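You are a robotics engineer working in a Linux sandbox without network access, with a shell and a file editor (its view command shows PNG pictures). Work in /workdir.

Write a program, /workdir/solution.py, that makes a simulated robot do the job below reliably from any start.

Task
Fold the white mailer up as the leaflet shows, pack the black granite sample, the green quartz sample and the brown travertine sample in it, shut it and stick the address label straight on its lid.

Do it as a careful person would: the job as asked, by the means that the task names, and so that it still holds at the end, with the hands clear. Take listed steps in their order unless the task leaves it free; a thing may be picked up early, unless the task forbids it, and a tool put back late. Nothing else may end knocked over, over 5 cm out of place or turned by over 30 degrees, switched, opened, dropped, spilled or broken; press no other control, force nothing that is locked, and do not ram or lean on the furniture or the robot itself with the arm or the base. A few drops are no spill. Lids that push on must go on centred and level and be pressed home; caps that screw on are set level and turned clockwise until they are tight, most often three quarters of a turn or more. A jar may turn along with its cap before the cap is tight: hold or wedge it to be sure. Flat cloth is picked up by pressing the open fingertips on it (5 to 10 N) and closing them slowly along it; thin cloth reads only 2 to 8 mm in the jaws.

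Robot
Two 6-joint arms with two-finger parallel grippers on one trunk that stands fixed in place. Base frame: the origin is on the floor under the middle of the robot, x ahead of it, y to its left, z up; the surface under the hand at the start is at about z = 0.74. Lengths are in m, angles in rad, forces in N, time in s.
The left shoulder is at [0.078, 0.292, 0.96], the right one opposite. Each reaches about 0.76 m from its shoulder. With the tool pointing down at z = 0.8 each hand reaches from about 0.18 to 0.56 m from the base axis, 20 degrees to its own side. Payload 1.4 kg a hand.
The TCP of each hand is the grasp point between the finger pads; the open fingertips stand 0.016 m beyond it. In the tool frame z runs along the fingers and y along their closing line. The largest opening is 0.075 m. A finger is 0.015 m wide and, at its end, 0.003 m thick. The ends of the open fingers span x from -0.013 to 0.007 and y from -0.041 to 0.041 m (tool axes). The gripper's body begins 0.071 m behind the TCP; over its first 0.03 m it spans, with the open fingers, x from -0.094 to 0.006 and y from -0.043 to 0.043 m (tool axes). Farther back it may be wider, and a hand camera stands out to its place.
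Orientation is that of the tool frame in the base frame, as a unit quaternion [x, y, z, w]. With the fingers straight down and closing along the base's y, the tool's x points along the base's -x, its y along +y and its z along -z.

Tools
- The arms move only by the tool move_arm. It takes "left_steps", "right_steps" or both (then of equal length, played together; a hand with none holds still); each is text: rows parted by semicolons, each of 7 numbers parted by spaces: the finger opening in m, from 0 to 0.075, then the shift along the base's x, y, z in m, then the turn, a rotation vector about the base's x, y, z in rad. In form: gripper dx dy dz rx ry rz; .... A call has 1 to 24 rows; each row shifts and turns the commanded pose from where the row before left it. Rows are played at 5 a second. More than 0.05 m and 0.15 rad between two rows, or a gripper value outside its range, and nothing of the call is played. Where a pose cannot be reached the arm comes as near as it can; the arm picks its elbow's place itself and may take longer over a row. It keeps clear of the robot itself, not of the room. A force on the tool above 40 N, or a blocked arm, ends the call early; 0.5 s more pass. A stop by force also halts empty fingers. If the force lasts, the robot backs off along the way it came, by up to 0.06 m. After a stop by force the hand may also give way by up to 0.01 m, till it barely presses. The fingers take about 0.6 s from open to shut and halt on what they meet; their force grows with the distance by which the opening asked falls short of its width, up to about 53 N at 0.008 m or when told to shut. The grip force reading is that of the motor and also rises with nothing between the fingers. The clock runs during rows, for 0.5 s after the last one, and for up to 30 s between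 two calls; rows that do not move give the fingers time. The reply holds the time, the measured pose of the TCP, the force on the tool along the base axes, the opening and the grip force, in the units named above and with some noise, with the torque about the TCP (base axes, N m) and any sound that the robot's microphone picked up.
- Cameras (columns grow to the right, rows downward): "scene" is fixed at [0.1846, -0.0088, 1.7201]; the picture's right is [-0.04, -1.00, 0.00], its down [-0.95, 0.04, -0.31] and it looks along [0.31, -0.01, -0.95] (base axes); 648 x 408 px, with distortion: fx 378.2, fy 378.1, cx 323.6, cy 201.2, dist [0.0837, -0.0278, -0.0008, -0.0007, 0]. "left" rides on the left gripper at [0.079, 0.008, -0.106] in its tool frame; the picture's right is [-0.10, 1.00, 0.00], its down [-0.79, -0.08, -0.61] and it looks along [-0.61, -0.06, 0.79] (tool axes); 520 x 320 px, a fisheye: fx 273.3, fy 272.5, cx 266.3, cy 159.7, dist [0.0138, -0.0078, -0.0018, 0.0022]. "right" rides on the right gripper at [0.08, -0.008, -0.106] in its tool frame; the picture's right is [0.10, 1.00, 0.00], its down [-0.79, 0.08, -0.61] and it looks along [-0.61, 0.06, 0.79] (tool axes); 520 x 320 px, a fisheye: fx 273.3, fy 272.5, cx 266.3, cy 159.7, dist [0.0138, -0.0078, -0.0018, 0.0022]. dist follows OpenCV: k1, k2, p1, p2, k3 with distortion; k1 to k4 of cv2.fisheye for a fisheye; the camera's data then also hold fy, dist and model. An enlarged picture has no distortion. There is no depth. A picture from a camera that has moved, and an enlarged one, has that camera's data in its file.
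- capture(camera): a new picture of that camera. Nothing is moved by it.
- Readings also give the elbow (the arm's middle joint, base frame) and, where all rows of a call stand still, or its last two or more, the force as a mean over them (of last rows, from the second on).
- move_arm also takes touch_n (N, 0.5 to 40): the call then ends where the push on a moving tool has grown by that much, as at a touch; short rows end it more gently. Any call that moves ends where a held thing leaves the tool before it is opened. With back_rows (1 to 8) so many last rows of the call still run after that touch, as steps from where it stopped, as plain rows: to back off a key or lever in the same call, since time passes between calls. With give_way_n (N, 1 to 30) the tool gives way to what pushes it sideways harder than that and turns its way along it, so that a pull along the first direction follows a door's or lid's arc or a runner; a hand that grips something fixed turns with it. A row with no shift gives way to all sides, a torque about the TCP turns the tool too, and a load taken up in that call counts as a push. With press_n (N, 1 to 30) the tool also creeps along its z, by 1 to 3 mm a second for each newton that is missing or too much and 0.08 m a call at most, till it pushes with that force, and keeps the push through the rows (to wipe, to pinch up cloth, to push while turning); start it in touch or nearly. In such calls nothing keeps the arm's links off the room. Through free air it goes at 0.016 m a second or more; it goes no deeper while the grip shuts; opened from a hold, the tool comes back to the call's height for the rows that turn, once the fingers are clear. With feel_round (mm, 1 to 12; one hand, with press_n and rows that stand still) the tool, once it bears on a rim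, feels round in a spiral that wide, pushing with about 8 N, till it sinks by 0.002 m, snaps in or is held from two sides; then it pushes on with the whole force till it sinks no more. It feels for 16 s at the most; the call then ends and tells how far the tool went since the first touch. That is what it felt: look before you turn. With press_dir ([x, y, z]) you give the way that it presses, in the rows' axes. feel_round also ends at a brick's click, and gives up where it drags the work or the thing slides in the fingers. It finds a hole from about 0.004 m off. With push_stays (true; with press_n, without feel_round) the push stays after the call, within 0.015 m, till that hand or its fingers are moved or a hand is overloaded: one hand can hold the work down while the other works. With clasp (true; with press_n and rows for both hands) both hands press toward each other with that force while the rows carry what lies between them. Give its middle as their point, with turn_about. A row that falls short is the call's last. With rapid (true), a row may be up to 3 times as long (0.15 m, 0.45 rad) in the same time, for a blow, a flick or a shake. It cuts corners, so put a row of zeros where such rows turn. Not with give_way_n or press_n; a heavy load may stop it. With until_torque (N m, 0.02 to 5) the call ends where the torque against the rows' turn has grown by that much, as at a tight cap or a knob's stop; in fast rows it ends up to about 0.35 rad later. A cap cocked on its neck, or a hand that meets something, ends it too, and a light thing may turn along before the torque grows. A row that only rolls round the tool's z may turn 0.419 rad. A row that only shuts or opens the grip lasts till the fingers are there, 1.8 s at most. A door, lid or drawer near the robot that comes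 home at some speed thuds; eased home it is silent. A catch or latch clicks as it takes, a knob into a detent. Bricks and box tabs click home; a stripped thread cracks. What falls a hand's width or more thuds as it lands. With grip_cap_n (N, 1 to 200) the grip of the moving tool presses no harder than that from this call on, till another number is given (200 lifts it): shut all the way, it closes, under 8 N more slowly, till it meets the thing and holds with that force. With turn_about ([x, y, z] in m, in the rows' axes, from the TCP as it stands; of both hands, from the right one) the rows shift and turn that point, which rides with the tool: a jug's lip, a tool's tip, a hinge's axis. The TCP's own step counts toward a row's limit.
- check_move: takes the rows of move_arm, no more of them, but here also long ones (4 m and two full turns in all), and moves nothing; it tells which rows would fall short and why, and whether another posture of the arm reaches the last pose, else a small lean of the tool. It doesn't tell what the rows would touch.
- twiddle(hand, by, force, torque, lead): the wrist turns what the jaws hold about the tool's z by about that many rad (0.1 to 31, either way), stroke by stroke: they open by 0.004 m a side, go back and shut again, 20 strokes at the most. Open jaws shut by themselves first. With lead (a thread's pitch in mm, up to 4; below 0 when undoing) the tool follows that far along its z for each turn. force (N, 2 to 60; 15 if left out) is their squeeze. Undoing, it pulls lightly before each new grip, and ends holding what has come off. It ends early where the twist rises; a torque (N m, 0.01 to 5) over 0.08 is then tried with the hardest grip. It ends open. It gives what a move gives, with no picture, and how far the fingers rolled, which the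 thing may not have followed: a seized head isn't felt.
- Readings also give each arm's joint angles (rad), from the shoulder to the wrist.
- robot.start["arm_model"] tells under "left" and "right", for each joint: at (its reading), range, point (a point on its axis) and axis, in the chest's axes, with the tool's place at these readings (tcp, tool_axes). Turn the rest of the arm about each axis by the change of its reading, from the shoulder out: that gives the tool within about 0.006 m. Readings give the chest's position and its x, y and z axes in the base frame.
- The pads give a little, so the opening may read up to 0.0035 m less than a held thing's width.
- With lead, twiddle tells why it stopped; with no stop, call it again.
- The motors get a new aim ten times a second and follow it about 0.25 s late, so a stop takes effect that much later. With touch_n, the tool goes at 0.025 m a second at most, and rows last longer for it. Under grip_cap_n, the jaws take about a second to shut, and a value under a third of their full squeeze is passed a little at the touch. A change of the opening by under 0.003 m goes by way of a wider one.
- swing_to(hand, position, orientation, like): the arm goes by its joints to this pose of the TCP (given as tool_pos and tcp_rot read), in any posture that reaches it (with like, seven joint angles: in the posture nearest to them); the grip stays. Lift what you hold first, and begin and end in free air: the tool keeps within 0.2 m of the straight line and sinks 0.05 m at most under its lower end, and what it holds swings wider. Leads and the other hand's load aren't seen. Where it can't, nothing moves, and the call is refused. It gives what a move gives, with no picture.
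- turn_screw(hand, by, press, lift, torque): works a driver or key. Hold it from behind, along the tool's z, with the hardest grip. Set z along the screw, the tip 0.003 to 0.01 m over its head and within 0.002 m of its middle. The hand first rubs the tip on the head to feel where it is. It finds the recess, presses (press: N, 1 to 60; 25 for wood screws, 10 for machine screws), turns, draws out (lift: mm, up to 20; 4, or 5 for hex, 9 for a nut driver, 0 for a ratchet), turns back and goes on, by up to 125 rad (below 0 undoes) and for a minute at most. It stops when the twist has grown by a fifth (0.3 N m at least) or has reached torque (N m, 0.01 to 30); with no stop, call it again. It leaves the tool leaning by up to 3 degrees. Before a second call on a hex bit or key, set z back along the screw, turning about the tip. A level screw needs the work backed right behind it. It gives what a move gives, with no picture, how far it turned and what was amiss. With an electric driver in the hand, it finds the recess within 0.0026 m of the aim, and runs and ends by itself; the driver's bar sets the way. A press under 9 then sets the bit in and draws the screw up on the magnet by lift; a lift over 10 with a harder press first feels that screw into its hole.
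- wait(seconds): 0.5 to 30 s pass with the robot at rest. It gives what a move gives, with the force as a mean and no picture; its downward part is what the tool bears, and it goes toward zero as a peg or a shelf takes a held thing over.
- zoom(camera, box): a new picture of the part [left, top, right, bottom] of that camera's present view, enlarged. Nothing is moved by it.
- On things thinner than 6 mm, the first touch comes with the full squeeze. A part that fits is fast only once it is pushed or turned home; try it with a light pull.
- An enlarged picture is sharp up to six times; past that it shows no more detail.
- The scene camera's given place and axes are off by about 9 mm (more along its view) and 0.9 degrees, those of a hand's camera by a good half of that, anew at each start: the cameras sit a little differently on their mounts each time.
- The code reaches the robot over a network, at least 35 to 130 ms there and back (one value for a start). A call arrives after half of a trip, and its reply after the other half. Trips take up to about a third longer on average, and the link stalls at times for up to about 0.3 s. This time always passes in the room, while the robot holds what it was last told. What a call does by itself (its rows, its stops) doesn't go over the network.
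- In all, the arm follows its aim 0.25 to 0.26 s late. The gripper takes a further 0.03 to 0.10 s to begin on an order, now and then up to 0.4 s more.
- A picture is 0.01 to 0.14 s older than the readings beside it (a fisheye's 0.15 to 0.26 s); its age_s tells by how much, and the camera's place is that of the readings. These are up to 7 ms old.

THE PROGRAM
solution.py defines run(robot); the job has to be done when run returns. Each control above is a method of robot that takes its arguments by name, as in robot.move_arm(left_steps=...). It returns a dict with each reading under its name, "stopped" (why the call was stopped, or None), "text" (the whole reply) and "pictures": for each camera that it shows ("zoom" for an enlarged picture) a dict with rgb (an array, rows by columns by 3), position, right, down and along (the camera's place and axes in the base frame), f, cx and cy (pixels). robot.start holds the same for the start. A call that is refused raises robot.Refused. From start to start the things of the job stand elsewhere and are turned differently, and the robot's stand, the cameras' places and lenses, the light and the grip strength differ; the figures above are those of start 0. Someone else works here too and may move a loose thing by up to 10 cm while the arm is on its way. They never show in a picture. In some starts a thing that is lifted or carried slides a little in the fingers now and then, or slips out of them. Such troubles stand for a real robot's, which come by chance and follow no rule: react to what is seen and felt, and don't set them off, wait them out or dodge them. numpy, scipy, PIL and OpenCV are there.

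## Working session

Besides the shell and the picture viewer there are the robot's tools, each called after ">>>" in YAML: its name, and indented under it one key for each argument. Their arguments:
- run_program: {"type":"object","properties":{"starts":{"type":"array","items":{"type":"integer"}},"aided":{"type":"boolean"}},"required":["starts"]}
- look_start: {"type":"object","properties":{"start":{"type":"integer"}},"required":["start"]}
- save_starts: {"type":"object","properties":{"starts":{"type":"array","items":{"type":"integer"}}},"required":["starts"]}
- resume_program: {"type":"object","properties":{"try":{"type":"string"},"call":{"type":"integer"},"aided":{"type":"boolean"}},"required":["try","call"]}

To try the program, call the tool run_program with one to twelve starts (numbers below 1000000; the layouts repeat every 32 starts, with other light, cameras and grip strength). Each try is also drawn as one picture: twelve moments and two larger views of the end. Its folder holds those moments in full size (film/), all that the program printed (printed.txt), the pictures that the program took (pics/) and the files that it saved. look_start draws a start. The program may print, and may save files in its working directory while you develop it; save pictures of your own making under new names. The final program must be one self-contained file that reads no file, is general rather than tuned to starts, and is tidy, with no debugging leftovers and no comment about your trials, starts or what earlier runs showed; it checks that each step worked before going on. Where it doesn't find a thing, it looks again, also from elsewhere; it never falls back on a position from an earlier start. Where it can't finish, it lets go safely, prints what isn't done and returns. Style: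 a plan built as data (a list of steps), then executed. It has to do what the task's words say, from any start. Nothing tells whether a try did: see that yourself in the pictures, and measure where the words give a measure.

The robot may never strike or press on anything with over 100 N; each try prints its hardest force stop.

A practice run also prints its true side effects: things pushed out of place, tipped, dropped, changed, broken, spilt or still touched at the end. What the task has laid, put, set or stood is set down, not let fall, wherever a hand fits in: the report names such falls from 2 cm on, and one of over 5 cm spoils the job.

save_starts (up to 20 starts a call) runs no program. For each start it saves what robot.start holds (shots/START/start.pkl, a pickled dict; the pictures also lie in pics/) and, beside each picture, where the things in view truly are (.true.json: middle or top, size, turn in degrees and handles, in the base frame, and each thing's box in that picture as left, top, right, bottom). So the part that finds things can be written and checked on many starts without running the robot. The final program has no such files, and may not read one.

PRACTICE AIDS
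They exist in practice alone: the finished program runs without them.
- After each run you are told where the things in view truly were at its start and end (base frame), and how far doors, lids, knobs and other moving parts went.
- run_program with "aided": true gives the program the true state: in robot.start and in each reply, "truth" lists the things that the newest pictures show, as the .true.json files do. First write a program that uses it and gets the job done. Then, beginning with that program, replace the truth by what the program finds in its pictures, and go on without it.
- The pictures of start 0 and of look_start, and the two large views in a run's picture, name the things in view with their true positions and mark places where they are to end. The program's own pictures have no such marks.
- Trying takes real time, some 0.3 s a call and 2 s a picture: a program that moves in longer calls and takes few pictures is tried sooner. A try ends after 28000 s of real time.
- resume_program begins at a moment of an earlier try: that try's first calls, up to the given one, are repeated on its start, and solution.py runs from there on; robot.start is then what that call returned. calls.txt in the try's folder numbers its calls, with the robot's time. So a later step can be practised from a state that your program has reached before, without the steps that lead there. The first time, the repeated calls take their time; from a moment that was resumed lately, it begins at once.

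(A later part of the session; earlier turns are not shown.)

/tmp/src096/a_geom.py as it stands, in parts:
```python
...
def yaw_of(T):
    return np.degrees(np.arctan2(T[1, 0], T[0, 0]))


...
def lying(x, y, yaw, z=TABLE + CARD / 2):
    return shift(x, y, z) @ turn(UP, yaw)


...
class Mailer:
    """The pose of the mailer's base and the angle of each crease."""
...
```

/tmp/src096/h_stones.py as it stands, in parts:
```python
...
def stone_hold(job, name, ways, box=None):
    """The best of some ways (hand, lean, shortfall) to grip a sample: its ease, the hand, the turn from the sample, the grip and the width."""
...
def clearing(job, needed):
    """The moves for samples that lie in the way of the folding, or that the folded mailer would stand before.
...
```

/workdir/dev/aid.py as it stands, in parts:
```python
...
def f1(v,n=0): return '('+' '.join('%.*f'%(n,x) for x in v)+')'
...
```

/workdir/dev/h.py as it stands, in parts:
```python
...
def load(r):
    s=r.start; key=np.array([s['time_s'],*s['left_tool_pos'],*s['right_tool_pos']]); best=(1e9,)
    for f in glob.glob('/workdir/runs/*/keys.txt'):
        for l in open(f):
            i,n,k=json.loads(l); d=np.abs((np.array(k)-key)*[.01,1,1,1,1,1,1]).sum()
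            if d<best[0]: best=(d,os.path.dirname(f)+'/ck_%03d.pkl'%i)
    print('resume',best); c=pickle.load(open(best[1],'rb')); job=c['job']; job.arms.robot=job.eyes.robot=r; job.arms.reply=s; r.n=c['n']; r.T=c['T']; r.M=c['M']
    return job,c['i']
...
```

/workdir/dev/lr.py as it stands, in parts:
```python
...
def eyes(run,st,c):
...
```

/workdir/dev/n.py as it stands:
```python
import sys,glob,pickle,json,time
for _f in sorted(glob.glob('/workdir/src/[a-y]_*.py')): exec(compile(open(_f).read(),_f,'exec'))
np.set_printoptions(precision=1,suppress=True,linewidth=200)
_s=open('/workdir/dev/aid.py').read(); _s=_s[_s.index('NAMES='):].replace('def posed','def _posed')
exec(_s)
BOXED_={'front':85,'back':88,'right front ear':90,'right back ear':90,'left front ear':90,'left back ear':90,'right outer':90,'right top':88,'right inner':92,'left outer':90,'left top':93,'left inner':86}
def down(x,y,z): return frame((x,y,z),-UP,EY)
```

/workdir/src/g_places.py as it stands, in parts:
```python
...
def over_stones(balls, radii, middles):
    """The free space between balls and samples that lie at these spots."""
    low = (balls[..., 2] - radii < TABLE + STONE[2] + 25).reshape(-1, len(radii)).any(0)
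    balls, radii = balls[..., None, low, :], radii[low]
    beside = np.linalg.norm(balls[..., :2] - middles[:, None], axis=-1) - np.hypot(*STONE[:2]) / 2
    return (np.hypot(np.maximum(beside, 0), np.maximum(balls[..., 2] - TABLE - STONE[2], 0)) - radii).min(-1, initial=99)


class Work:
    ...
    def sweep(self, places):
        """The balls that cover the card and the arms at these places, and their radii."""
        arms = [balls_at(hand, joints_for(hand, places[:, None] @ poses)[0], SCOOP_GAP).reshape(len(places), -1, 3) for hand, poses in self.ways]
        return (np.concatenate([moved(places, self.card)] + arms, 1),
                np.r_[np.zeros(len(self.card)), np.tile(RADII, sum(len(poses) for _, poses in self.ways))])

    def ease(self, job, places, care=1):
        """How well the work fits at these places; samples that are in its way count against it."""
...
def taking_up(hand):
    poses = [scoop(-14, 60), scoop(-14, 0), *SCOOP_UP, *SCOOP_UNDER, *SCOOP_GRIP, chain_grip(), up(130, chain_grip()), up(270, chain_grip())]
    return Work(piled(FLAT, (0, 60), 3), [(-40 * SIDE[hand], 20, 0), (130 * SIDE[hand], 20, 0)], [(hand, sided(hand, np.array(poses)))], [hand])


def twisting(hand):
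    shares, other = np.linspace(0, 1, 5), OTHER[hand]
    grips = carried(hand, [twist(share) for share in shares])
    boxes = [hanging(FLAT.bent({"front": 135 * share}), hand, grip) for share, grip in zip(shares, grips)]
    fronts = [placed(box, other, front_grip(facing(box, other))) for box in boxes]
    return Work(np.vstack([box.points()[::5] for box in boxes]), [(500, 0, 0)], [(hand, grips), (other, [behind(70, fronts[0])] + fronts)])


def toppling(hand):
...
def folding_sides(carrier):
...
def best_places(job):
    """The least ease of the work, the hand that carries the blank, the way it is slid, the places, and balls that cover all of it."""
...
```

View /tmp/v.png

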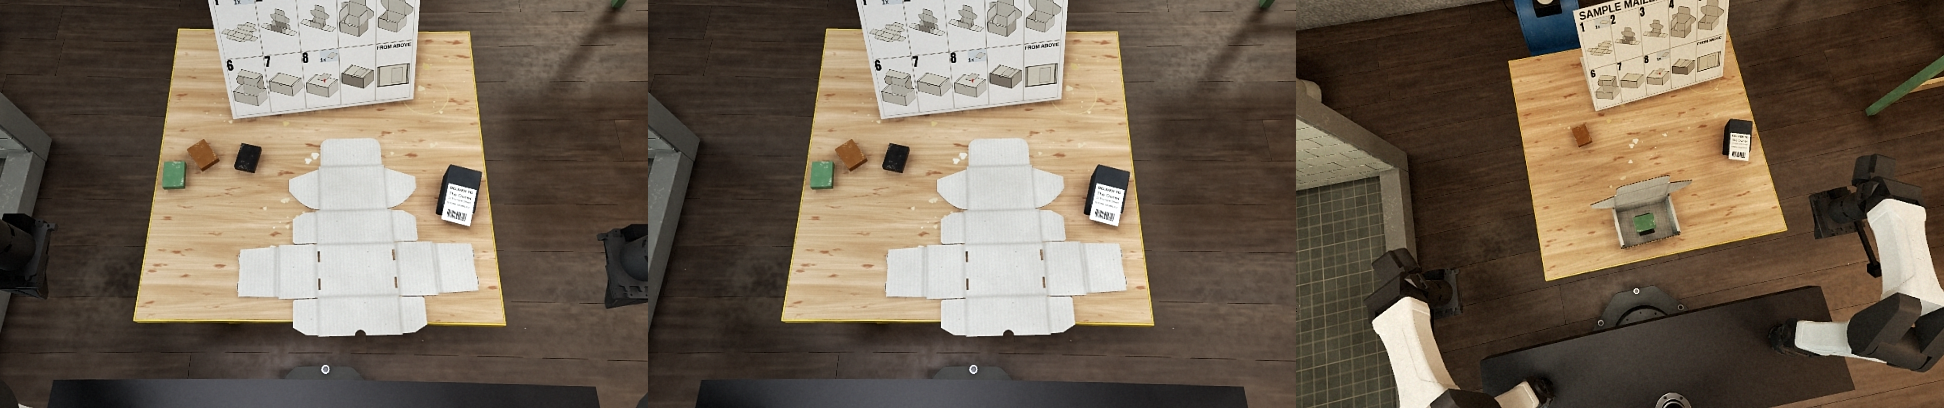

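```bash
cd /workdir; python3 dev/bx.py 096 72 84 110 | cut -c1-130; python3 dev/bx.py 096 79 440 448| cut -c1-130; python3 dev/bx.py 096 68 124 133| cut -c1-150;  python3 dev/bx.py 096 69 433 443| cut -c1-130; cat dev/pl.py; cd dev; python3 - <<'EOF'
from n import *
j=pickle.load(open('/workdir/runs/096_start70/ck_040.pkl','rb'))['job']
print({n[:2]:f1([*p[:2,3],yaw_of(p)]) for n,p in j.table.stones.items()}, f1([*j.table.label[:2,3],yaw_of(j.table.label)]))
j.eyes.box=Mailer(lying(320,8,-87))
for way in ANY_WAY: print(way,'%.0f'%stone_hold(j,STONES[0],[way])[0],end=' ')
j.stuck=[]
for _ in range(2):
    ease,c,sl,j.places,needed=best_places(j); mv,iw=clearing(j,needed); print('\n',round(ease,1),c,{n:f1([*p[:2,3],yaw_of(p)]) for n,p in j.places.items()},[(m[0][:2],m[1],f1(m[2][:2,3])) for m in mv],iw)
    print([(n,round(w.ease(j,j.places[n][None],0)[0],1),over_stones(*[x[0] if i==0 else x for i,x in enumerate(w.sweep(j.places[n][None]))],np.array([p[:2,3] for p in j.table.stones.values()])).round()) for n,w in (('start',taking_up(c)),('twist',twisting(c)),('topple',toppling(c)),('sides',folding_sides(c)))])
    j.stuck=[STONES[0]]
EOF
```

```text
84 L(175 -155 6) d(0 1 0 0) F(-1 0 0) g56.4 | P=353 -57 742 -74 0 0
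85 L(160 -155 70) d(2 2 -1 0) F(3 -1 -1) g56.4 |
87 L(-500 64 180) d(-2 -3 1 0) F(1 3 0) g56.4 |
89 R(-304 24 72) d(-1 2 1 0) F(5 -4 0) g75.1 |
90 stone black right True (298 258) err(-8 2 -1)
91 R(-317 31 24) d(-1 0 -1 0) F(7 -4 0) g75.1 |
92 R(-316 31 20) d(1 0 -1 0) F(-7 5 -1) g75.1 |
93 R(-316 31 18) d(0 0 0 0) F(1 0 0) g75.1 |
93 TROUBLE a finger has come down on the black granite sample clear_stones:151 park_stone:108 pick_stone:62 require:11
93 L(-500 64 178) d(-2 -3 0 0) F(0 1 1) g56.4 R(-316 31 18) d(0 0 0 0) F(1 0 0) g75.1 |
95 R(-318 32 96) d(-2 1 2 0) F(4 -4 -1) g75.1 |
97 R(351 -176 174) d(3 0 -4 0) F(2 2 0) g75.1 |
98 look  0.91  (353 -57 -74) err (-11 -2 -0)  0.2s
98 == 30 survey cpu18 wall300
99 look  0.91  (353 -57 -74) err (-11 -2 -0)  0.1s
102 == 31 choose_places cpu20 wall311
102 table (202 -405) (919 318) leaflet 588 carrier left stuck [] slide 2 start(430 30 -72) twist(-20 -40 0) topple(415 60 16) side
102 == 32 clear_stones cpu24 wall319
104 R(-306 19 72) d(-2 -3 1 0) F(3 -2 1) g75.1 |
105 stone black right True (298 258) err(-8 2 -1)
106 R(-320 29 26) d(-5 -2 1 0) F(7 -4 1) g75.1 |
107 R(-316 30 20) d(1 -1 -1 0) F(4 -2 0) g75.1 |
108 R(-315 31 18) d(0 0 0 0) F(2 -2 -1) g75.1 |
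108 TROUBLE a finger has come down on the black granite sample clear_stones:151 park_stone:108 pick_stone:62 require:11
108 L(-500 64 178) d(0 0 0 0) F(0 0 0) g56.4 R(-315 31 18) d(0 0 0 0) F(2 -2 -1) g75.1 |
110 R(-315 31 94) d(0 0 1 0) F(6 -5 -1) g75.1 |
440 L(-76 -22 106) d(-2 -4 -11 1) F(2 1 -1) g34.6 | front=86 back=86 flap=2 LO=90 LT=95 LI=85 LBE=90 LFE=90 RO=90 RT=89 RI=90 RBE=
441 stone black scene True (654 268) err(-2 -5 -1)
442 R(385 -161 178) d(-1 1 -1 0) F(1 0 -1) g34.4 |
443 L(-298 245 72) d(-1 0 1 0) F(0 -6 0) g70.6 |
444 stone black left True (658 271) err(2 -2 -1)
445 L(-298 261 26) d(0 0 1 0) F(-1 -8 0) g70.6 |
446 L(-297 261 20) d(0 0 -1 0) F(0 0 0) g70.6 |
447 L(-296 261 12) d(0 0 0 0) F(-1 0 -1) g70.6 |
447 TROUBLE a finger has come down on the black granite sample pack_stone:190 pick_stone:62 require:11
447 L(-296 261 12) d(0 0 0 0) F(-1 0 -1) g70.6 R(386 -161 178) d(0 1 -1 0) F(-1 0 0) g34.4 |
124 L(-197 -39 0) d(-21 51 -2 13) F(-6 4 10) g0 R(62 -3 0) d(-28 0 -1 7) F(-1 0 12) g0 | P=390 24 742 -108 0 0
125 look  0.97  (390 24 -108) err (-5 6 1)  0.1s
126 L(-178 -67 -2) d(-5 57 -4 14) F(-5 0 17) g0 R(68 -2 0) d(-31 13 -1 9) F(-4 0 12) g0 | P=379 3 742 -96 0 0
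127 look  0.96  (379 3 -96) err (-5 6 0)  0.1s
128 L(-166 -90 -2) d(-6 64 -4 15) F(-9 7 15) g0 R(70 -2 0) d(-35 18 -1 10) F(-5 1 9) g0 | P=378 0 742 -96 0 0
129 look  0.96  (378 0 -96) err (-5 5 1)  0.1s
130 L(-133 -105 6) d(14 75 5 21) F(-4 27 13) g0 R(71 -2 0) d(-37 22 -2 11) F(-4 1 10) g0 | P=377 -3 742 -96 0 0
131 look  0.96  (377 -3 -96) err (-5 6 1)  0.1s
132 L(-140 -86 2) d(0 0 0 0) F(-2 0 5) g0 R(64 -1 2) d(0 0 0 0) F(0 0 4) g0 | P=374 -3 742 -92 0 0
132 TROUBLE stopped in row 3 (left hand): the force on the tool passed its limit at 40 N (the readings are from after the  slide_blank:66 <genexpr>:66
132 L(-140 -86 2) d(0 0 0 0) F(-2 0 5) g0 R(64 -1 2) d(0 0 0 0) F(0 0 4) g0 |
433 stone black scene True (453 -337) err(-4 4 0)
434 R(402 60 70) d(1 -1 0 1) F(-2 -1 0) g69.9 | front=86 back=86 LO=90 LT=83 LI=96 LBE=90 LFE=90 RO=90 RT=90 RI=90 RBE=90 RFE=90 P
435 stone black right True (453 -335) err(-4 6 0)
436 R(388 61 26) d(2 -1 2 0) F(-1 -2 1) g69.9 |
437 R(386 61 20) d(0 0 -1 0) F(1 1 0) g69.9 |
438 R(386 62 0) d(0 0 0 0) F(-1 0 1) g69.9 |
439 R(385 61 2) d(-1 0 -2 0) F(2 2 0) g69.9 |
440 R(385 62 2) d(-1 0 -1 0) F(0 1 0) g44.5 |
441 R(396 61 72) d(-2 0 -2 0) F(0 1 -2) g35.3 |
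442 R(396 61 72) d(0 0 0 0) F(0 -1 0) g0 |
442 TROUBLE stopped in row 1 (right hand): the held thing left the tool; the commanded pose is now the measured one pack_stone:192
442 L(-394 -111 180) d(0 0 0 0) F(-1 2 1) g34.6 R(396 61 72) d(0 0 0 0) F(0 -1 0) g0 |
from lays import *
import n as N
_bp=N.best_places; S=[]
def bp(job):
    o=_bp(job); S.append(o); return o
N.best_places=bp
for k in map(int,sys.argv[1:]):
    job=layout(k); t=job.table; t0=time.time(); S.clear()
    choose_places(job); o=[o for o in S if o[3] is job.places][0]; fin={**t.stones,**{m[0]:m[3] for m in job.moves}}
    print(k,'ease %.0f'%o[0],job.carrier[0],len(S),len(job.slide),*['%s%s'%(n[:2],f1([*p[:2,3],yaw_of(p)])) for n,p in job.places.items() if n!='twist'],*['%s>%s%d%s'%(m[0][:2],m[1][0][0],m[1][1],f1(m[2][:2,3])) for m in job.moves],'free',f1([over_stones(*o[4],p[None,:2,3])[0] for p in fin.values()]),'%.0fs'%(time.time()-t0),flush=True)
{'gr': '(518 249 168)', 'br': '(375 302 3)', 'bl': '(244 288 48)'} (443 -211 -68)
('left', 30, 3) -27 ('left', 15, 2) -14 ('left', 0, 0) -2 ('left', -15, 0) 16 ('left', 40, 5) -35 ('left', 46, 15) -40 ('right', 30, 3) -29 ('right', 15, 2) -43 ('right', 0, 0) -36 ('right', -15, 0) -28 ('right', 40, 5) -22 ('right', 46, 15) -17 
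 -10.4 left {'start': '(350 -30 -90)', 'twist': '(20 0 0)', 'topple': '(310 -30 4)', 'sides': '(360 105 -85)'} [('br', ('left', 30, 3), '(587 308)')] {'green quartz sample': 0, 'brown travertine sample': 0, 'black granite sample': np.float64(10.479152747214698)}
[('start', np.float64(-1.7), array([37.,  9., 70.])), ('twist', np.float64(11.0), array([99., 99., 99.])), ('topple', np.float64(8.7), array([99., 24., 30.])), ('sides', np.float64(-10.4), array([17., -9., -8.]))]

 -13.7 left {'start': '(350 -30 -90)', 'twist': '(20 0 0)', 'topple': '(310 -30 4)', 'sides': '(345 -75 -90)'} [] {'green quartz sample': 0, 'brown travertine sample': 0, 'black granite sample': 0}
[('start', np.float64(-1.7), array([37.,  9., 70.])), ('twist', np.float64(11.0), array([99., 99., 99.])), ('topple', np.float64(8.7), array([99., 24., 30.])), ('sides', np.float64(-13.7), array([46., 19., 71.]))]
```

```bash
cd /workdir; wc -l src/*.py; cat src/a_geom.py src/b_arms.py
```

```text
   215 src/a_geom.py
   299 src/b_arms.py
   434 src/c_eyes.py
   137 src/d_things.py
   180 src/e_ways.py
   161 src/f_job.py
   158 src/g_places.py
   195 src/h_stones.py
   365 src/i_fold.py
   193 src/j_lid.py
    39 src/y_plan.py
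  2376 total
"""Folds the mailer, packs the three stone samples, shuts the lid and sticks the label on.

Lengths are in mm and angles in degrees; poses are 4 x 4 matrices.  A hand's pose is that of
the point between its fingertips.  The mailer's frame has u to the right and v toward the lid.
"""
import re

import cv2
import numpy as np
from scipy import ndimage, optimize
from scipy.spatial import cKDTree
from scipy.spatial.transform import Rotation

L, R = "left", "right"
SIDE = {L: -1, R: 1}
OTHER = {L: R, R: L}
EX, EY, UP = np.eye(3)
TABLE = 740.0
CARD = 3.0
TIP = 16.0
WIDE = 75.0


# ---------------------------------------------------------------- geometry

def unit(v):
    v = np.asarray(v, float)
    return v / np.linalg.norm(v)


def shift(*d):
    T = np.eye(4)
    T[:3, 3] = d[0] if len(d) == 1 else d
    return T


def spun(vector, about=(0, 0, 0)):
    """The turn by a rotation vector about a point."""
    T = np.eye(4)
    T[:3, :3] = cv2.Rodrigues(np.radians(np.array(vector, float)))[0]
    T[:3, 3] = about - T[:3, :3] @ about
    return T


def turn(axis, angle, about=(0, 0, 0)):
    return spun(unit(axis) * angle, about)


def nudge(six, about=(0, 0, 0)):
    return shift(six[:3]) @ spun(six[3:], about)


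def frame(at, z, y):
    z = unit(z)
    y = unit(y - z * np.dot(y, z))
    T = shift(at)
    T[:3, :3] = np.column_stack([np.cross(y, z), y, z])
    return T


def inverse(T):
    return np.linalg.inv(T)


def apply(T, points):
    return np.asarray(points, float) @ T[:3, :3].T + T[:3, 3]


def rotvec(T):
    return np.degrees(Rotation.from_matrix(T[:3, :3]).as_rotvec())


def heading(angle):
    return np.array([np.cos(np.radians(angle)), np.sin(np.radians(angle)), 0.0])


def yaw_of(T):
    return np.degrees(np.arctan2(T[1, 0], T[0, 0]))


def wrap(angle, period=360.0):
    return (angle + period / 2) % period - period / 2


def lying(x, y, yaw, z=TABLE + CARD / 2):
    return shift(x, y, z) @ turn(UP, yaw)


def posed(x, y, z, yaw, pitch=0, roll=0):
    return lying(x, y, yaw, z) @ turn(EX, pitch) @ turn(EY, roll)


def between(A, B):
    """The shift and the rotation vector that lead from one pose to another."""
    return np.r_[(B - A)[:3, 3], rotvec(B @ inverse(A))]


def blend(A, B, share):
    return nudge(between(A, B) * share, A[:3, 3]) @ A


def sided(hand, T):
    """A pose given for the right hand in the mailer's frame, mirrored if it is for the left."""
    return T if hand == R else np.diag([-1, 1, 1, 1.0]) @ T @ np.diag([1, -1, 1, 1.0])


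def tool(at, out, ahead, spin):
    """A right hand that leans outward and toward +v; at spin 0 its jaws close along u, at 90 along v."""
    z = -unit([np.tan(np.radians(out)), np.tan(np.radians(ahead)), 1])
    return frame(at, z, np.cross(z, heading(spin - 90)))


def along_outline(outline, step):
    corners = np.array(outline, float)
    points = [np.linspace(a, b, max(1, int(np.linalg.norm(b - a) / step)), endpoint=False)
              for a, b in zip(corners, np.roll(corners, -1, 0))]
    return np.pad(np.vstack(points), ((0, 0), (0, 1)))


def inside(outline, points, rim=0.0):
    """Which points lie within a convex outline that runs anticlockwise."""
    corners = np.array(outline, float)
    sides = np.roll(corners, -1, 0) - corners
    normals = np.c_[sides[:, 1], -sides[:, 0]] / np.linalg.norm(sides, axis=1)[:, None]
    return (points[..., :2] @ normals.T - (corners * normals).sum(1)).max(-1) < rim


def over_outline(outline, step):
    low, high = np.min(outline, 0), np.max(outline, 0)
    grid = np.mgrid[low[0]:high[0]:step, low[1]:high[1]:step, :1].reshape(3, -1).T
    return np.vstack([grid[inside(outline, grid, -2)], along_outline(outline, step)])


def rectangle(a, b):
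    return [(a / 2, -b / 2), (a / 2, b / 2), (-a / 2, b / 2), (-a / 2, -b / 2)]


def block_points(T, size):
    """Points on the top and the sides of a block, whose pose is that of the middle of its foot."""
    outline = rectangle(*size[:2])
    rings = [along_outline(outline, 10) + (0, 0, z) for z in np.arange(0, size[2], 10)]
    return apply(T, np.vstack(rings + [over_outline(outline, 10) + (0, 0, size[2])]))


# ---------------------------------------------------------------- the mailer

def blank():
    """The panels of the flat blank: name -> (parent, point on the crease, way out, outline)."""
    def both(half):
        return half + [(-u, v) for u, v in half[::-1]]

    panels = {
        "base": (None, None, None, both([(83.2, -54), (83.2, 54)])),
        "front": ("base", (0, -54), (0, -1), both([(80.3, -128.5), (80.3, -54)])),
        "back": ("base", (0, 54), (0, 1), both([(80.3, 54), (80.3, 128.5)])),
        "lid": ("back", (0, 128.5), (0, 1), both([(72.3, 128.5), (72.3, 233)])),
        "flap": ("lid", (0, 233), (0, 1), both([(67.3, 233), (67.3, 280), (64.6, 290.1), (56.4, 298.3), (46.3, 301)])),
    }
    ear = [(80, 57), (129.3, 57), (129.3, 110.5), (104.5, 125), (80, 126)]
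    wing = [(72.3, 130.3), (96, 136.6), (114, 149), (137.5, 175.5), (137.5, 203), (72.3, 225.5)]
    for side, s in SIDE.items():
        for name, parent, at, outline in (
                ("outer", "base", 83.2, [(83.2, -55.2), (158.2, -55.2), (158.2, 55.2), (83.2, 55.2)]),
                ("top", side + " outer", 158.2, [(158.2, -51), (165, -51), (165, 51), (158.2, 51)]),
                ("inner", side + " top", 165, [(165, -51), (237.3, -48), (237.3, 48), (165, 51)]),
                ("back ear", "back", 80, ear),
                ("front ear", "front", 80, [(u, -v) for u, v in ear[::-1]]),
                ("wing", "lid", 72.3, wing)):
            panels[side + " " + name] = (parent, (s * at, 0), (s, 0), [(s * u, v) for u, v in outline[::s]])
    return panels


PANELS = blank()
CREASES = list(PANELS)[1:]
ENDS = ("front", "back")
PANEL_POINTS = {name: over_outline(panel[3], 10) for name, panel in PANELS.items()}


def hangs_on(name, crease):
    return name is not None and (name == crease or hangs_on(PANELS[name][0], crease))


class Mailer:
    """The pose of the mailer's base and the angle of each crease."""

    def __init__(self, pose, angles=None):
        self.pose = pose
        self.angles = {**dict.fromkeys(CREASES, 0.0), **(angles or {})}
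        self.known = {"base": pose}

    def bent(self, angles):
        return Mailer(self.pose, {**self.angles, **angles})

    def at(self, pose):
        return Mailer(pose, self.angles)

    def panel(self, name):
        """The transform from the flat blank to where this panel is."""
        if name not in self.known:
            parent, point, out, _ = PANELS[name]
            self.known[name] = self.panel(parent) @ turn((out[1], -out[0], 0), self.angles[name], (*point, 0))
        return self.known[name]

    def faces(self):
        return [apply(self.panel(name), np.pad(panel[3], ((0, 0), (0, 1)))) for name, panel in PANELS.items()]

    def point(self, name, u, v, w=0.0):
        return apply(self.panel(name), (u, v, w))

    def grip(self, name, u, v, way, flip=1):
        """A hand with the panel between its fingers, which point along `way` in the flat blank."""
        return self.panel(name) @ frame((u, v, 0), heading(way), flip * UP)

    def points(self, without=()):
        return np.vstack([apply(self.panel(name), P) for name, P in PANEL_POINTS.items() if name not in without])


# ---------------------------------------------------------------- the arms

SHOULDER = {L: np.array([60.0, 300, 960]), R: np.array([60.0, -300, 960])}
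UPPER_ARM, FOREARM, WRIST_LINK = 264.0, np.array([245.0, 60.0]), 74.0
WRIST = np.array([-44.0, 0, -182.3])
JOINT_MIDDLE, JOINT_SWAY = np.array([0, 15, 88.5, 0, 0, 0]), np.array([170, 103, 86.5, 88, 88, 118])
CHEST_X, CHEST_Z = 168.0, 875.0
CAMERA_RADIUS = 22

# Balls that cover a finger (y from its inner face), the rest of the hand and the arm's links.
FINGER_BALLS = np.array([(0, 1, -5, 6), (-2, 3, -16, 8), (-14, 3, -16, 7), (-4, 5, -30, 10), (-26, 5, -30, 10), (-8, 9, -46, 14),
                         (-42, 9, -46, 14), (-10, 13, -62, 16), (-44, 13, -62, 16), (-78, 13, -64, 16)], float)
HAND_BALLS = np.array([(x, y, -92, 24) for x in (-18, -44, -70) for y in (-22, 22)]
                      + [(20, 0, -135, 15), (52, 0, -135, 15), (86, 0, -131, CAMERA_RADIUS), (-44, 0, -130, 36), (-44, 0, -160, 36)], float)
LINK_RADII = np.array([35, 35, 34, 36] + [41] * 6 + [43] * 2, float)
RADII = np.r_[FINGER_BALLS[:, 3], FINGER_BALLS[:, 3], HAND_BALLS[:, 3], LINK_RADII]
FINGERS = 2 * len(FINGER_BALLS)
HAND_PARTS = (np.r_[:10], np.r_[10:20], np.r_[7:10, 17:26])
GUARD = np.where(np.arange(len(RADII)) >= len(RADII) - len(LINK_RADII) - 2, 12.0, 0.0)


class Trouble(Exception):
    """A step did not work out."""


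def joints_for(hand, T):
    """The arm's joint angles (rad) for hand poses, and how many degrees they keep from their ends."""
    wrist = T[..., :3, :3] @ WRIST + T[..., :3, 3] - SHOULDER[hand]
    swing = np.arctan2(wrist[..., 1], wrist[..., 0])
    out = np.stack([np.cos(swing), np.sin(swing), 0 * swing], -1)
    x, z = T[..., :3, 0], T[..., :3, 2]
    sideways = np.arcsin(np.clip(np.sum(z * np.cross(UP, out), -1), -1, 1))
    pitch = np.arctan2(-z[..., 2], np.sum(z * out, -1))
    top = np.sin(pitch)[..., None] * out + np.cos(pitch)[..., None] * UP
    roll = np.arctan2(np.sum(np.cross(x, top) * z, -1), -np.sum(x * top, -1))
    radius = np.sum(wrist * out, -1)
    far, high = radius - 20 - WRIST_LINK * np.cos(pitch), wrist[..., 2] + WRIST_LINK * np.sin(pitch)
    span, lower = np.hypot(far, high), np.linalg.norm(FOREARM)
    lift = np.arctan2(far, high) - np.arccos(np.clip((UPPER_ARM ** 2 + span ** 2 - lower ** 2) / (2 * UPPER_ARM * span), -1, 1))
    slope = np.arctan2(UPPER_ARM * np.cos(lift) - high, far - UPPER_ARM * np.sin(lift)) + np.arctan2(FOREARM[1], FOREARM[0])
    q = np.stack([swing, lift, slope - lift + np.pi / 2, pitch - slope, sideways, roll], -1)
    spare = (JOINT_SWAY - np.abs(np.degrees(q) - JOINT_MIDDLE)).min(-1)
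    return q, np.minimum(spare, np.minimum(UPPER_ARM + lower - 8 - span, radius - 110) / 2)


def arm_at(hand, q):
    """The hand's poses for joint angles, and the middles of the balls that cover the links."""
    q = np.moveaxis(q, -1, 0)[..., None]
    out = np.cos(q[0]) * EX + np.sin(q[0]) * EY

    def axes(slope):
        return np.cos(slope) * out - np.sin(slope) * UP, np.sin(slope) * out + np.cos(slope) * UP

    slope = q[1] + q[2] - np.pi / 2
    along, top = axes(slope + q[3])
    shoulder = SHOULDER[hand] + 20 * out
    elbow = shoulder + UPPER_ARM * axes(q[1])[1]
    knuckle = elbow + FOREARM[0] * axes(slope)[0] + FOREARM[1] * axes(slope)[1]
    wrist = knuckle + WRIST_LINK * along
    z = np.cos(q[4]) * along + np.sin(q[4]) * np.cross(UP, out)
    x = np.sin(q[5]) * np.cross(top, z) - np.cos(q[5]) * top
    T = np.zeros(x.shape[:-1] + (4, 4))
    T[..., :3, :] = np.stack([x, np.cross(z, x), z, wrist - WRIST[0] * x - WRIST[2] * z], -1)
    T[..., 3, 3] = 1
    links = [wrist, wrist + 40 * top, (wrist + knuckle) / 2, knuckle] + [elbow + (knuckle - elbow) * t for t in np.arange(6) / 6]
    return T, np.stack(links + [shoulder + (elbow - shoulder) * t for t in (0.4, 0.7)], -2)


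def within_reach(hand, T):
    """A pose with the same place of the fingertips, leaning otherwise where a joint would be near its end."""
    for _ in range(12):
        q = np.clip(np.degrees(joints_for(hand, T)[0]) - JOINT_MIDDLE, 5 - JOINT_SWAY, JOINT_SWAY - 5) + JOINT_MIDDLE
        near = arm_at(hand, np.radians(q))[0]
        T = shift((T - near)[:3, 3]) @ near
    return T


def joints_moved(hand, T, offsets):
    q = joints_for(hand, T)[0]
    return arm_at(hand, q + np.radians(offsets))[0] @ inverse(arm_at(hand, q)[0]) @ T


def truly(hand, T, errors):
    """Where a hand is that reads as T, given the errors of the arm's joints and of its foot."""
    return nudge(errors[6:], SHOULDER[hand]) @ joints_moved(hand, T, errors[:6])


def as_read(hand, T, errors):
    return joints_moved(hand, inverse(nudge(errors[6:], SHOULDER[hand])) @ T, -errors[:6])


def balls_at(hand, q, gap):
    T, links = arm_at(hand, q)
    finger = FINGER_BALLS[:, :3] + (0, gap / 2, 0)
    local = np.vstack([finger, finger * (1, -1, 1), HAND_BALLS[:, :3]])
    return np.concatenate([local @ np.swapaxes(T[..., :3, :3], -1, -2) + T[..., None, :3, 3], links], -2)


def before_chest(points, radii):
    """How far the middles of balls keep from the chest, which the larger ones may overlap a little."""
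    return np.maximum(points[..., 0] - CHEST_X, points[..., 2] - CHEST_Z) + np.where(radii == CAMERA_RADIUS, -3, radii / 3)


class Room:
    """What an arm has to keep clear of: the table, the chest, points on things and the other arm."""

    def __init__(self, points, other=None, bulk=0, floor=TABLE):
        self.tree = cKDTree(points)
        self.other, self.floor = other, floor
        self.radii = RADII + bulk * np.isin(np.arange(len(RADII)), (0, len(FINGER_BALLS)))

    def clearance(self, balls):
        """The free space round each ball."""
        fixed = np.minimum(balls[..., 2] - self.floor, before_chest(balls, RADII))
        free = np.minimum(fixed, self.tree.query(balls, distance_upper_bound=90)[0])
        if self.other is not None:
            squares = (balls ** 2).sum(-1)[..., None] + (self.other ** 2).sum(-1) - 2 * balls @ self.other.T
            free = np.minimum(free, (np.sqrt(np.abs(squares)) - RADII - GUARD).min(-1) - GUARD)
        return free - self.radii

    def route(self, hand, start, goal, gap):
        """Joint angles to go through, bent away from all that is near the straight way."""
        def ways(bends, count):
            t = np.linspace(0, 1, count)[:, None]
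            shapes = np.stack([np.interp(t[:, 0], np.linspace(0, 1, 5), row) for row in np.eye(5)[1:4]], 1)
            q = start + t * (goal - start) + shapes @ bends
            limit = np.maximum(np.radians(JOINT_SWAY - 4), np.abs(start + t * (goal - start) - np.radians(JOINT_MIDDLE)))
            return np.radians(JOINT_MIDDLE) + np.clip(q - np.radians(JOINT_MIDDLE), -limit, limit)

        def judge(bends, count):
            balls = balls_at(hand, ways(bends, count), gap)
            free = self.clearance(balls).min(-1)
            steps = np.linalg.norm(np.diff(balls[..., :-len(LINK_RADII), :], axis=-3), axis=-1).max(-1)
            danger = np.exp(np.minimum((24 - np.minimum(free[..., 1:], free[..., :-1] + steps) + steps / 4) / 5, 12))
            return (steps * (1 + danger)).sum(-1), free, steps.sum(-1)

        rng = np.random.default_rng(0)
        best = np.zeros((3, 6))
        count = int(np.clip(judge(best, 12)[2] / 12, 8, 48))
        cost, free, _ = judge(best, count)
        wanted = min(22, free[0] - 3, free[-1] - 3)
        straight = free.min() >= wanted and (np.mean(free > 20) > 0.6 or count < 12)
        for spread in () if straight else (0.1, 0.3, 0.15, 0.5, 0.2, 0.1, 0.35, 0.15, 0.08, 0.1, 0.05, 0.05):
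            noise = (rng.normal(size=(40, 1, 6)) * [[0.7], [1], [0.7]] + rng.normal(size=(40, 3, 6)) / 2) * [0.5, 0.7, 0.7, 1, 1, 1]
            tries = best * rng.uniform(0.6, 1.05, (40, 1, 1)) + spread * noise
            costs, frees, _ = judge(tries, count)
            if costs.min() < cost:
                best, cost, free = tries[costs.argmin()], costs.min(), frees[costs.argmin()]
        if free.min() < min(wanted, 4) - 3:
            raise Trouble("the %s hand has no free way" % hand)
        return ways(best, 13 if best.any() else 2 + int(np.abs(goal - start).max() / 0.25))[1:]


class Arms:
    """Moves the hands through poses and keeps track of what they were last told."""

    def __init__(self, robot):
        self.robot = robot
        self.reply = robot.start
        self.heard = ""
        self.carrying = None
        self.errors = {hand: np.zeros(12) for hand in SIDE}
        self.aim = {hand: self.pose(hand) for hand in SIDE}
        self.gap = {hand: min(WIDE, self.opening(hand)) for hand in SIDE}

    def pose(self, hand):
        T = shift(1000 * np.array(self.reply[hand + "_tool_pos"]))
        T[:3, :3] = Rotation.from_quat(self.reply[hand + "_tcp_rot"]).as_matrix()
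        return truly(hand, T @ shift(0, 0, TIP), self.errors[hand])

    def correct(self, hand, errors):
        self.aim[hand] = truly(hand, as_read(hand, self.aim[hand], self.errors[hand]), errors)
        self.errors[hand] = errors.copy()

    def opening(self, hand):
        return 1000 * self.reply[hand + "_opening"]

    def force(self, hand):
        return np.array(self.reply[hand + "_wrist_force"])

    def spare(self, hand, poses):
        """How far the joints keep from their ends in these poses."""
        first = joints_for(hand, poses)[1]
        return np.where(first < -8, first, joints_for(hand, as_read(hand, poses, self.errors[hand]))[1])

    def balls(self, hand):
        return balls_at(hand, joints_for(hand, self.pose(hand))[0], self.gap[hand])

    def _rows(self, paths, gaps, step):
        """The rows of move_arm for these poses, and for each row the number of the pose it leads to."""
        rows, leads_to = {hand: [] for hand in paths}, []
        for i in range(len(next(iter(paths.values())))):
            legs = {}
            for hand, poses in paths.items():
                a, b = (as_read(hand, T, self.errors[hand]) @ shift(0, 0, -TIP) for T in (poses[i - 1] if i else self.aim[hand], poses[i]))
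                legs[hand] = np.r_[(b - a)[:3, 3] / 1000, np.radians(rotvec(b @ inverse(a)))]
            size = max(max(np.linalg.norm(leg[:3]) * 1000, np.linalg.norm(leg[3:]) * 220) for leg in legs.values())
            count = max(1, int(np.ceil(size / step)))
            leads_to += [i] * count
            for hand, leg in legs.items():
                rows[hand] += [" ".join("%.6f" % x for x in (gaps[hand][i] / 1000, *leg / count))] * count
        return rows, leads_to

    def move(self, paths, gaps=None, step=30, **options):
        """Runs the hands through their lists of poses; True where a touch ended it."""
        gaps = {hand: np.broadcast_to((gaps or {}).get(hand, self.gap[hand]), len(poses)) for hand, poses in paths.items()}
        rows, leads_to = self._rows(paths, gaps, step)
        self.gap.update({hand: gaps[hand][-1] for hand in paths})
        fell_short = False
        for first in range(0, len(leads_to), 24):
            self.reply = self.robot.move_arm(**{hand + "_steps": ";".join(rows[hand][first:first + 24]) for hand in rows}, **options)
            self.heard += self.reply["text"]
            why = self.reply["stopped"]
            misses = re.findall(r"short by ([\d.]+) m and ([\d.]+) rad", self.reply["text"])
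            fell_short = fell_short or bool(misses)
            out_of_reach = any(float(far) > 0.02 or float(angle) > 0.2 for far, angle in misses)
            if why or out_of_reach:
                self.unload(*paths)
                if why and "left the tool" in why and not self.carrying:
                    row = re.search(r"row (\d+)", why)
                    rest = leads_to[min(first + (int(row.group(1)) if row else 1), len(leads_to)) - 1]
                    return self.move({hand: paths[hand][rest:] for hand in paths}, {hand: gaps[hand][rest:] for hand in paths}, step, **options)
                if out_of_reach or "touch_n" not in options:
                    raise Trouble(why or "a pose is out of reach")
                return True
        self.aim.update({hand: self.pose(hand) if fell_short else poses[-1] for hand, poses in paths.items()})
        return False

    def follow(self, paths, gaps=None, slack=15, step=10, **options):
        """Like move, but makes up for what the soft joints fall short, by `slack` at most; tells what is missing in the end."""
        lead = {hand: np.zeros((2, 3)) for hand in paths}
        paths = {hand: [within_reach(hand, T) for T in poses] for hand, poses in paths.items()}
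        for i in range(len(next(iter(paths.values())))):
            for _ in range(3):
                self.move({hand: [poses[i]] for hand, poses in paths.items()}, gaps and {hand: gaps[hand][i] for hand in gaps}, step, **options)
                most = 0
                for hand, poses in paths.items():
                    now = self.pose(hand)
                    wish = lead[hand] + [(poses[i] - now)[:3, 3], 3 * rotvec(poses[i] @ inverse(now))]
                    more = wish * np.minimum(1, slack / (np.linalg.norm(wish, axis=1, keepdims=True) + 1e-9)) - lead[hand]
                    lead[hand] += more
                    self.aim[hand] = shift(-more[0]) @ turn(more[1] + 1e-9, -np.linalg.norm(more[1]) / 3, poses[i][:3, 3]) @ self.aim[hand]
                    most = max(most, np.linalg.norm(more[0]))
                if most < 2.5:
                    break
        return max(np.linalg.norm((poses[-1] - self.pose(hand))[:3, 3]) for hand, poses in paths.items())

    def go(self, hand, *poses, gap=None, **options):
        return self.move({hand: poses}, None if gap is None else {hand: gap}, **options)

    def back_off(self, hand, distance, **options):
        self.go(hand, self.aim[hand] @ shift(0, 0, -distance), **options)

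    def lift(self, hand, height, **options):
        return self.go(hand, shift(0, 0, height) @ self.aim[hand], **options)

    def travel(self, hand, T, things, gap=None, bulk=0):
        """Goes through free air, round the things and the other arm."""
        gap = self.gap[hand] if gap is None else gap
        T = within_reach(hand, T)
        if self.spare(hand, T) < -4:
            raise Trouble("the %s hand cannot take a pose" % hand)
        self.unload(hand)
        start, goal = joints_for(hand, np.array([self.aim[hand], T]))[0]
        way = Room(things, self.balls(OTHER[hand]), bulk).route(hand, start, goal, max(gap, self.gap[hand]))
        self.go(hand, *arm_at(hand, way)[0], gap=gap)

    def jaws(self, hand, gap, **options):
        self.go(hand, *[self.aim[hand]] * 3, gap=gap, **options)

    def settle(self, goals):
        """Makes up for what the soft joints fall short of the goals."""
        self.unload(*goals)
        self.move({hand: [T] for hand, T in goals.items()})

    def unload(self, *hands):
        """Takes the places of hands that bear nothing as what they were told."""
        self.aim.update({hand: self.pose(hand) for hand in hands})

    def touch(self, hand, depth, force=7):
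        """Lowers a hand till it meets something."""
        return self.lift(hand, -depth, touch_n=force)

    def press(self, hand, force, drag=np.zeros(3)):
        """Lets a hand that touches something bear down on it from now on."""
        self.go(hand, *[shift(drag * min(row / 4, 1)) @ self.aim[hand] for row in range(8)], press_n=force, press_dir=[0, 0, -1], push_stays=True)
        self.unload(hand)

    def grip(self, hand, least, most, what):
        """Shuts the jaws and makes sure that they hold something of about that thickness."""
        self.jaws(hand, 0, grip_cap_n=200)
        if not least < self.opening(hand) < most:
            raise Trouble("the %s hand has missed %s" % (hand, what))

    def wait(self, seconds):
        self.reply = self.robot.wait(seconds=seconds)
        self.heard += self.reply["text"]
```

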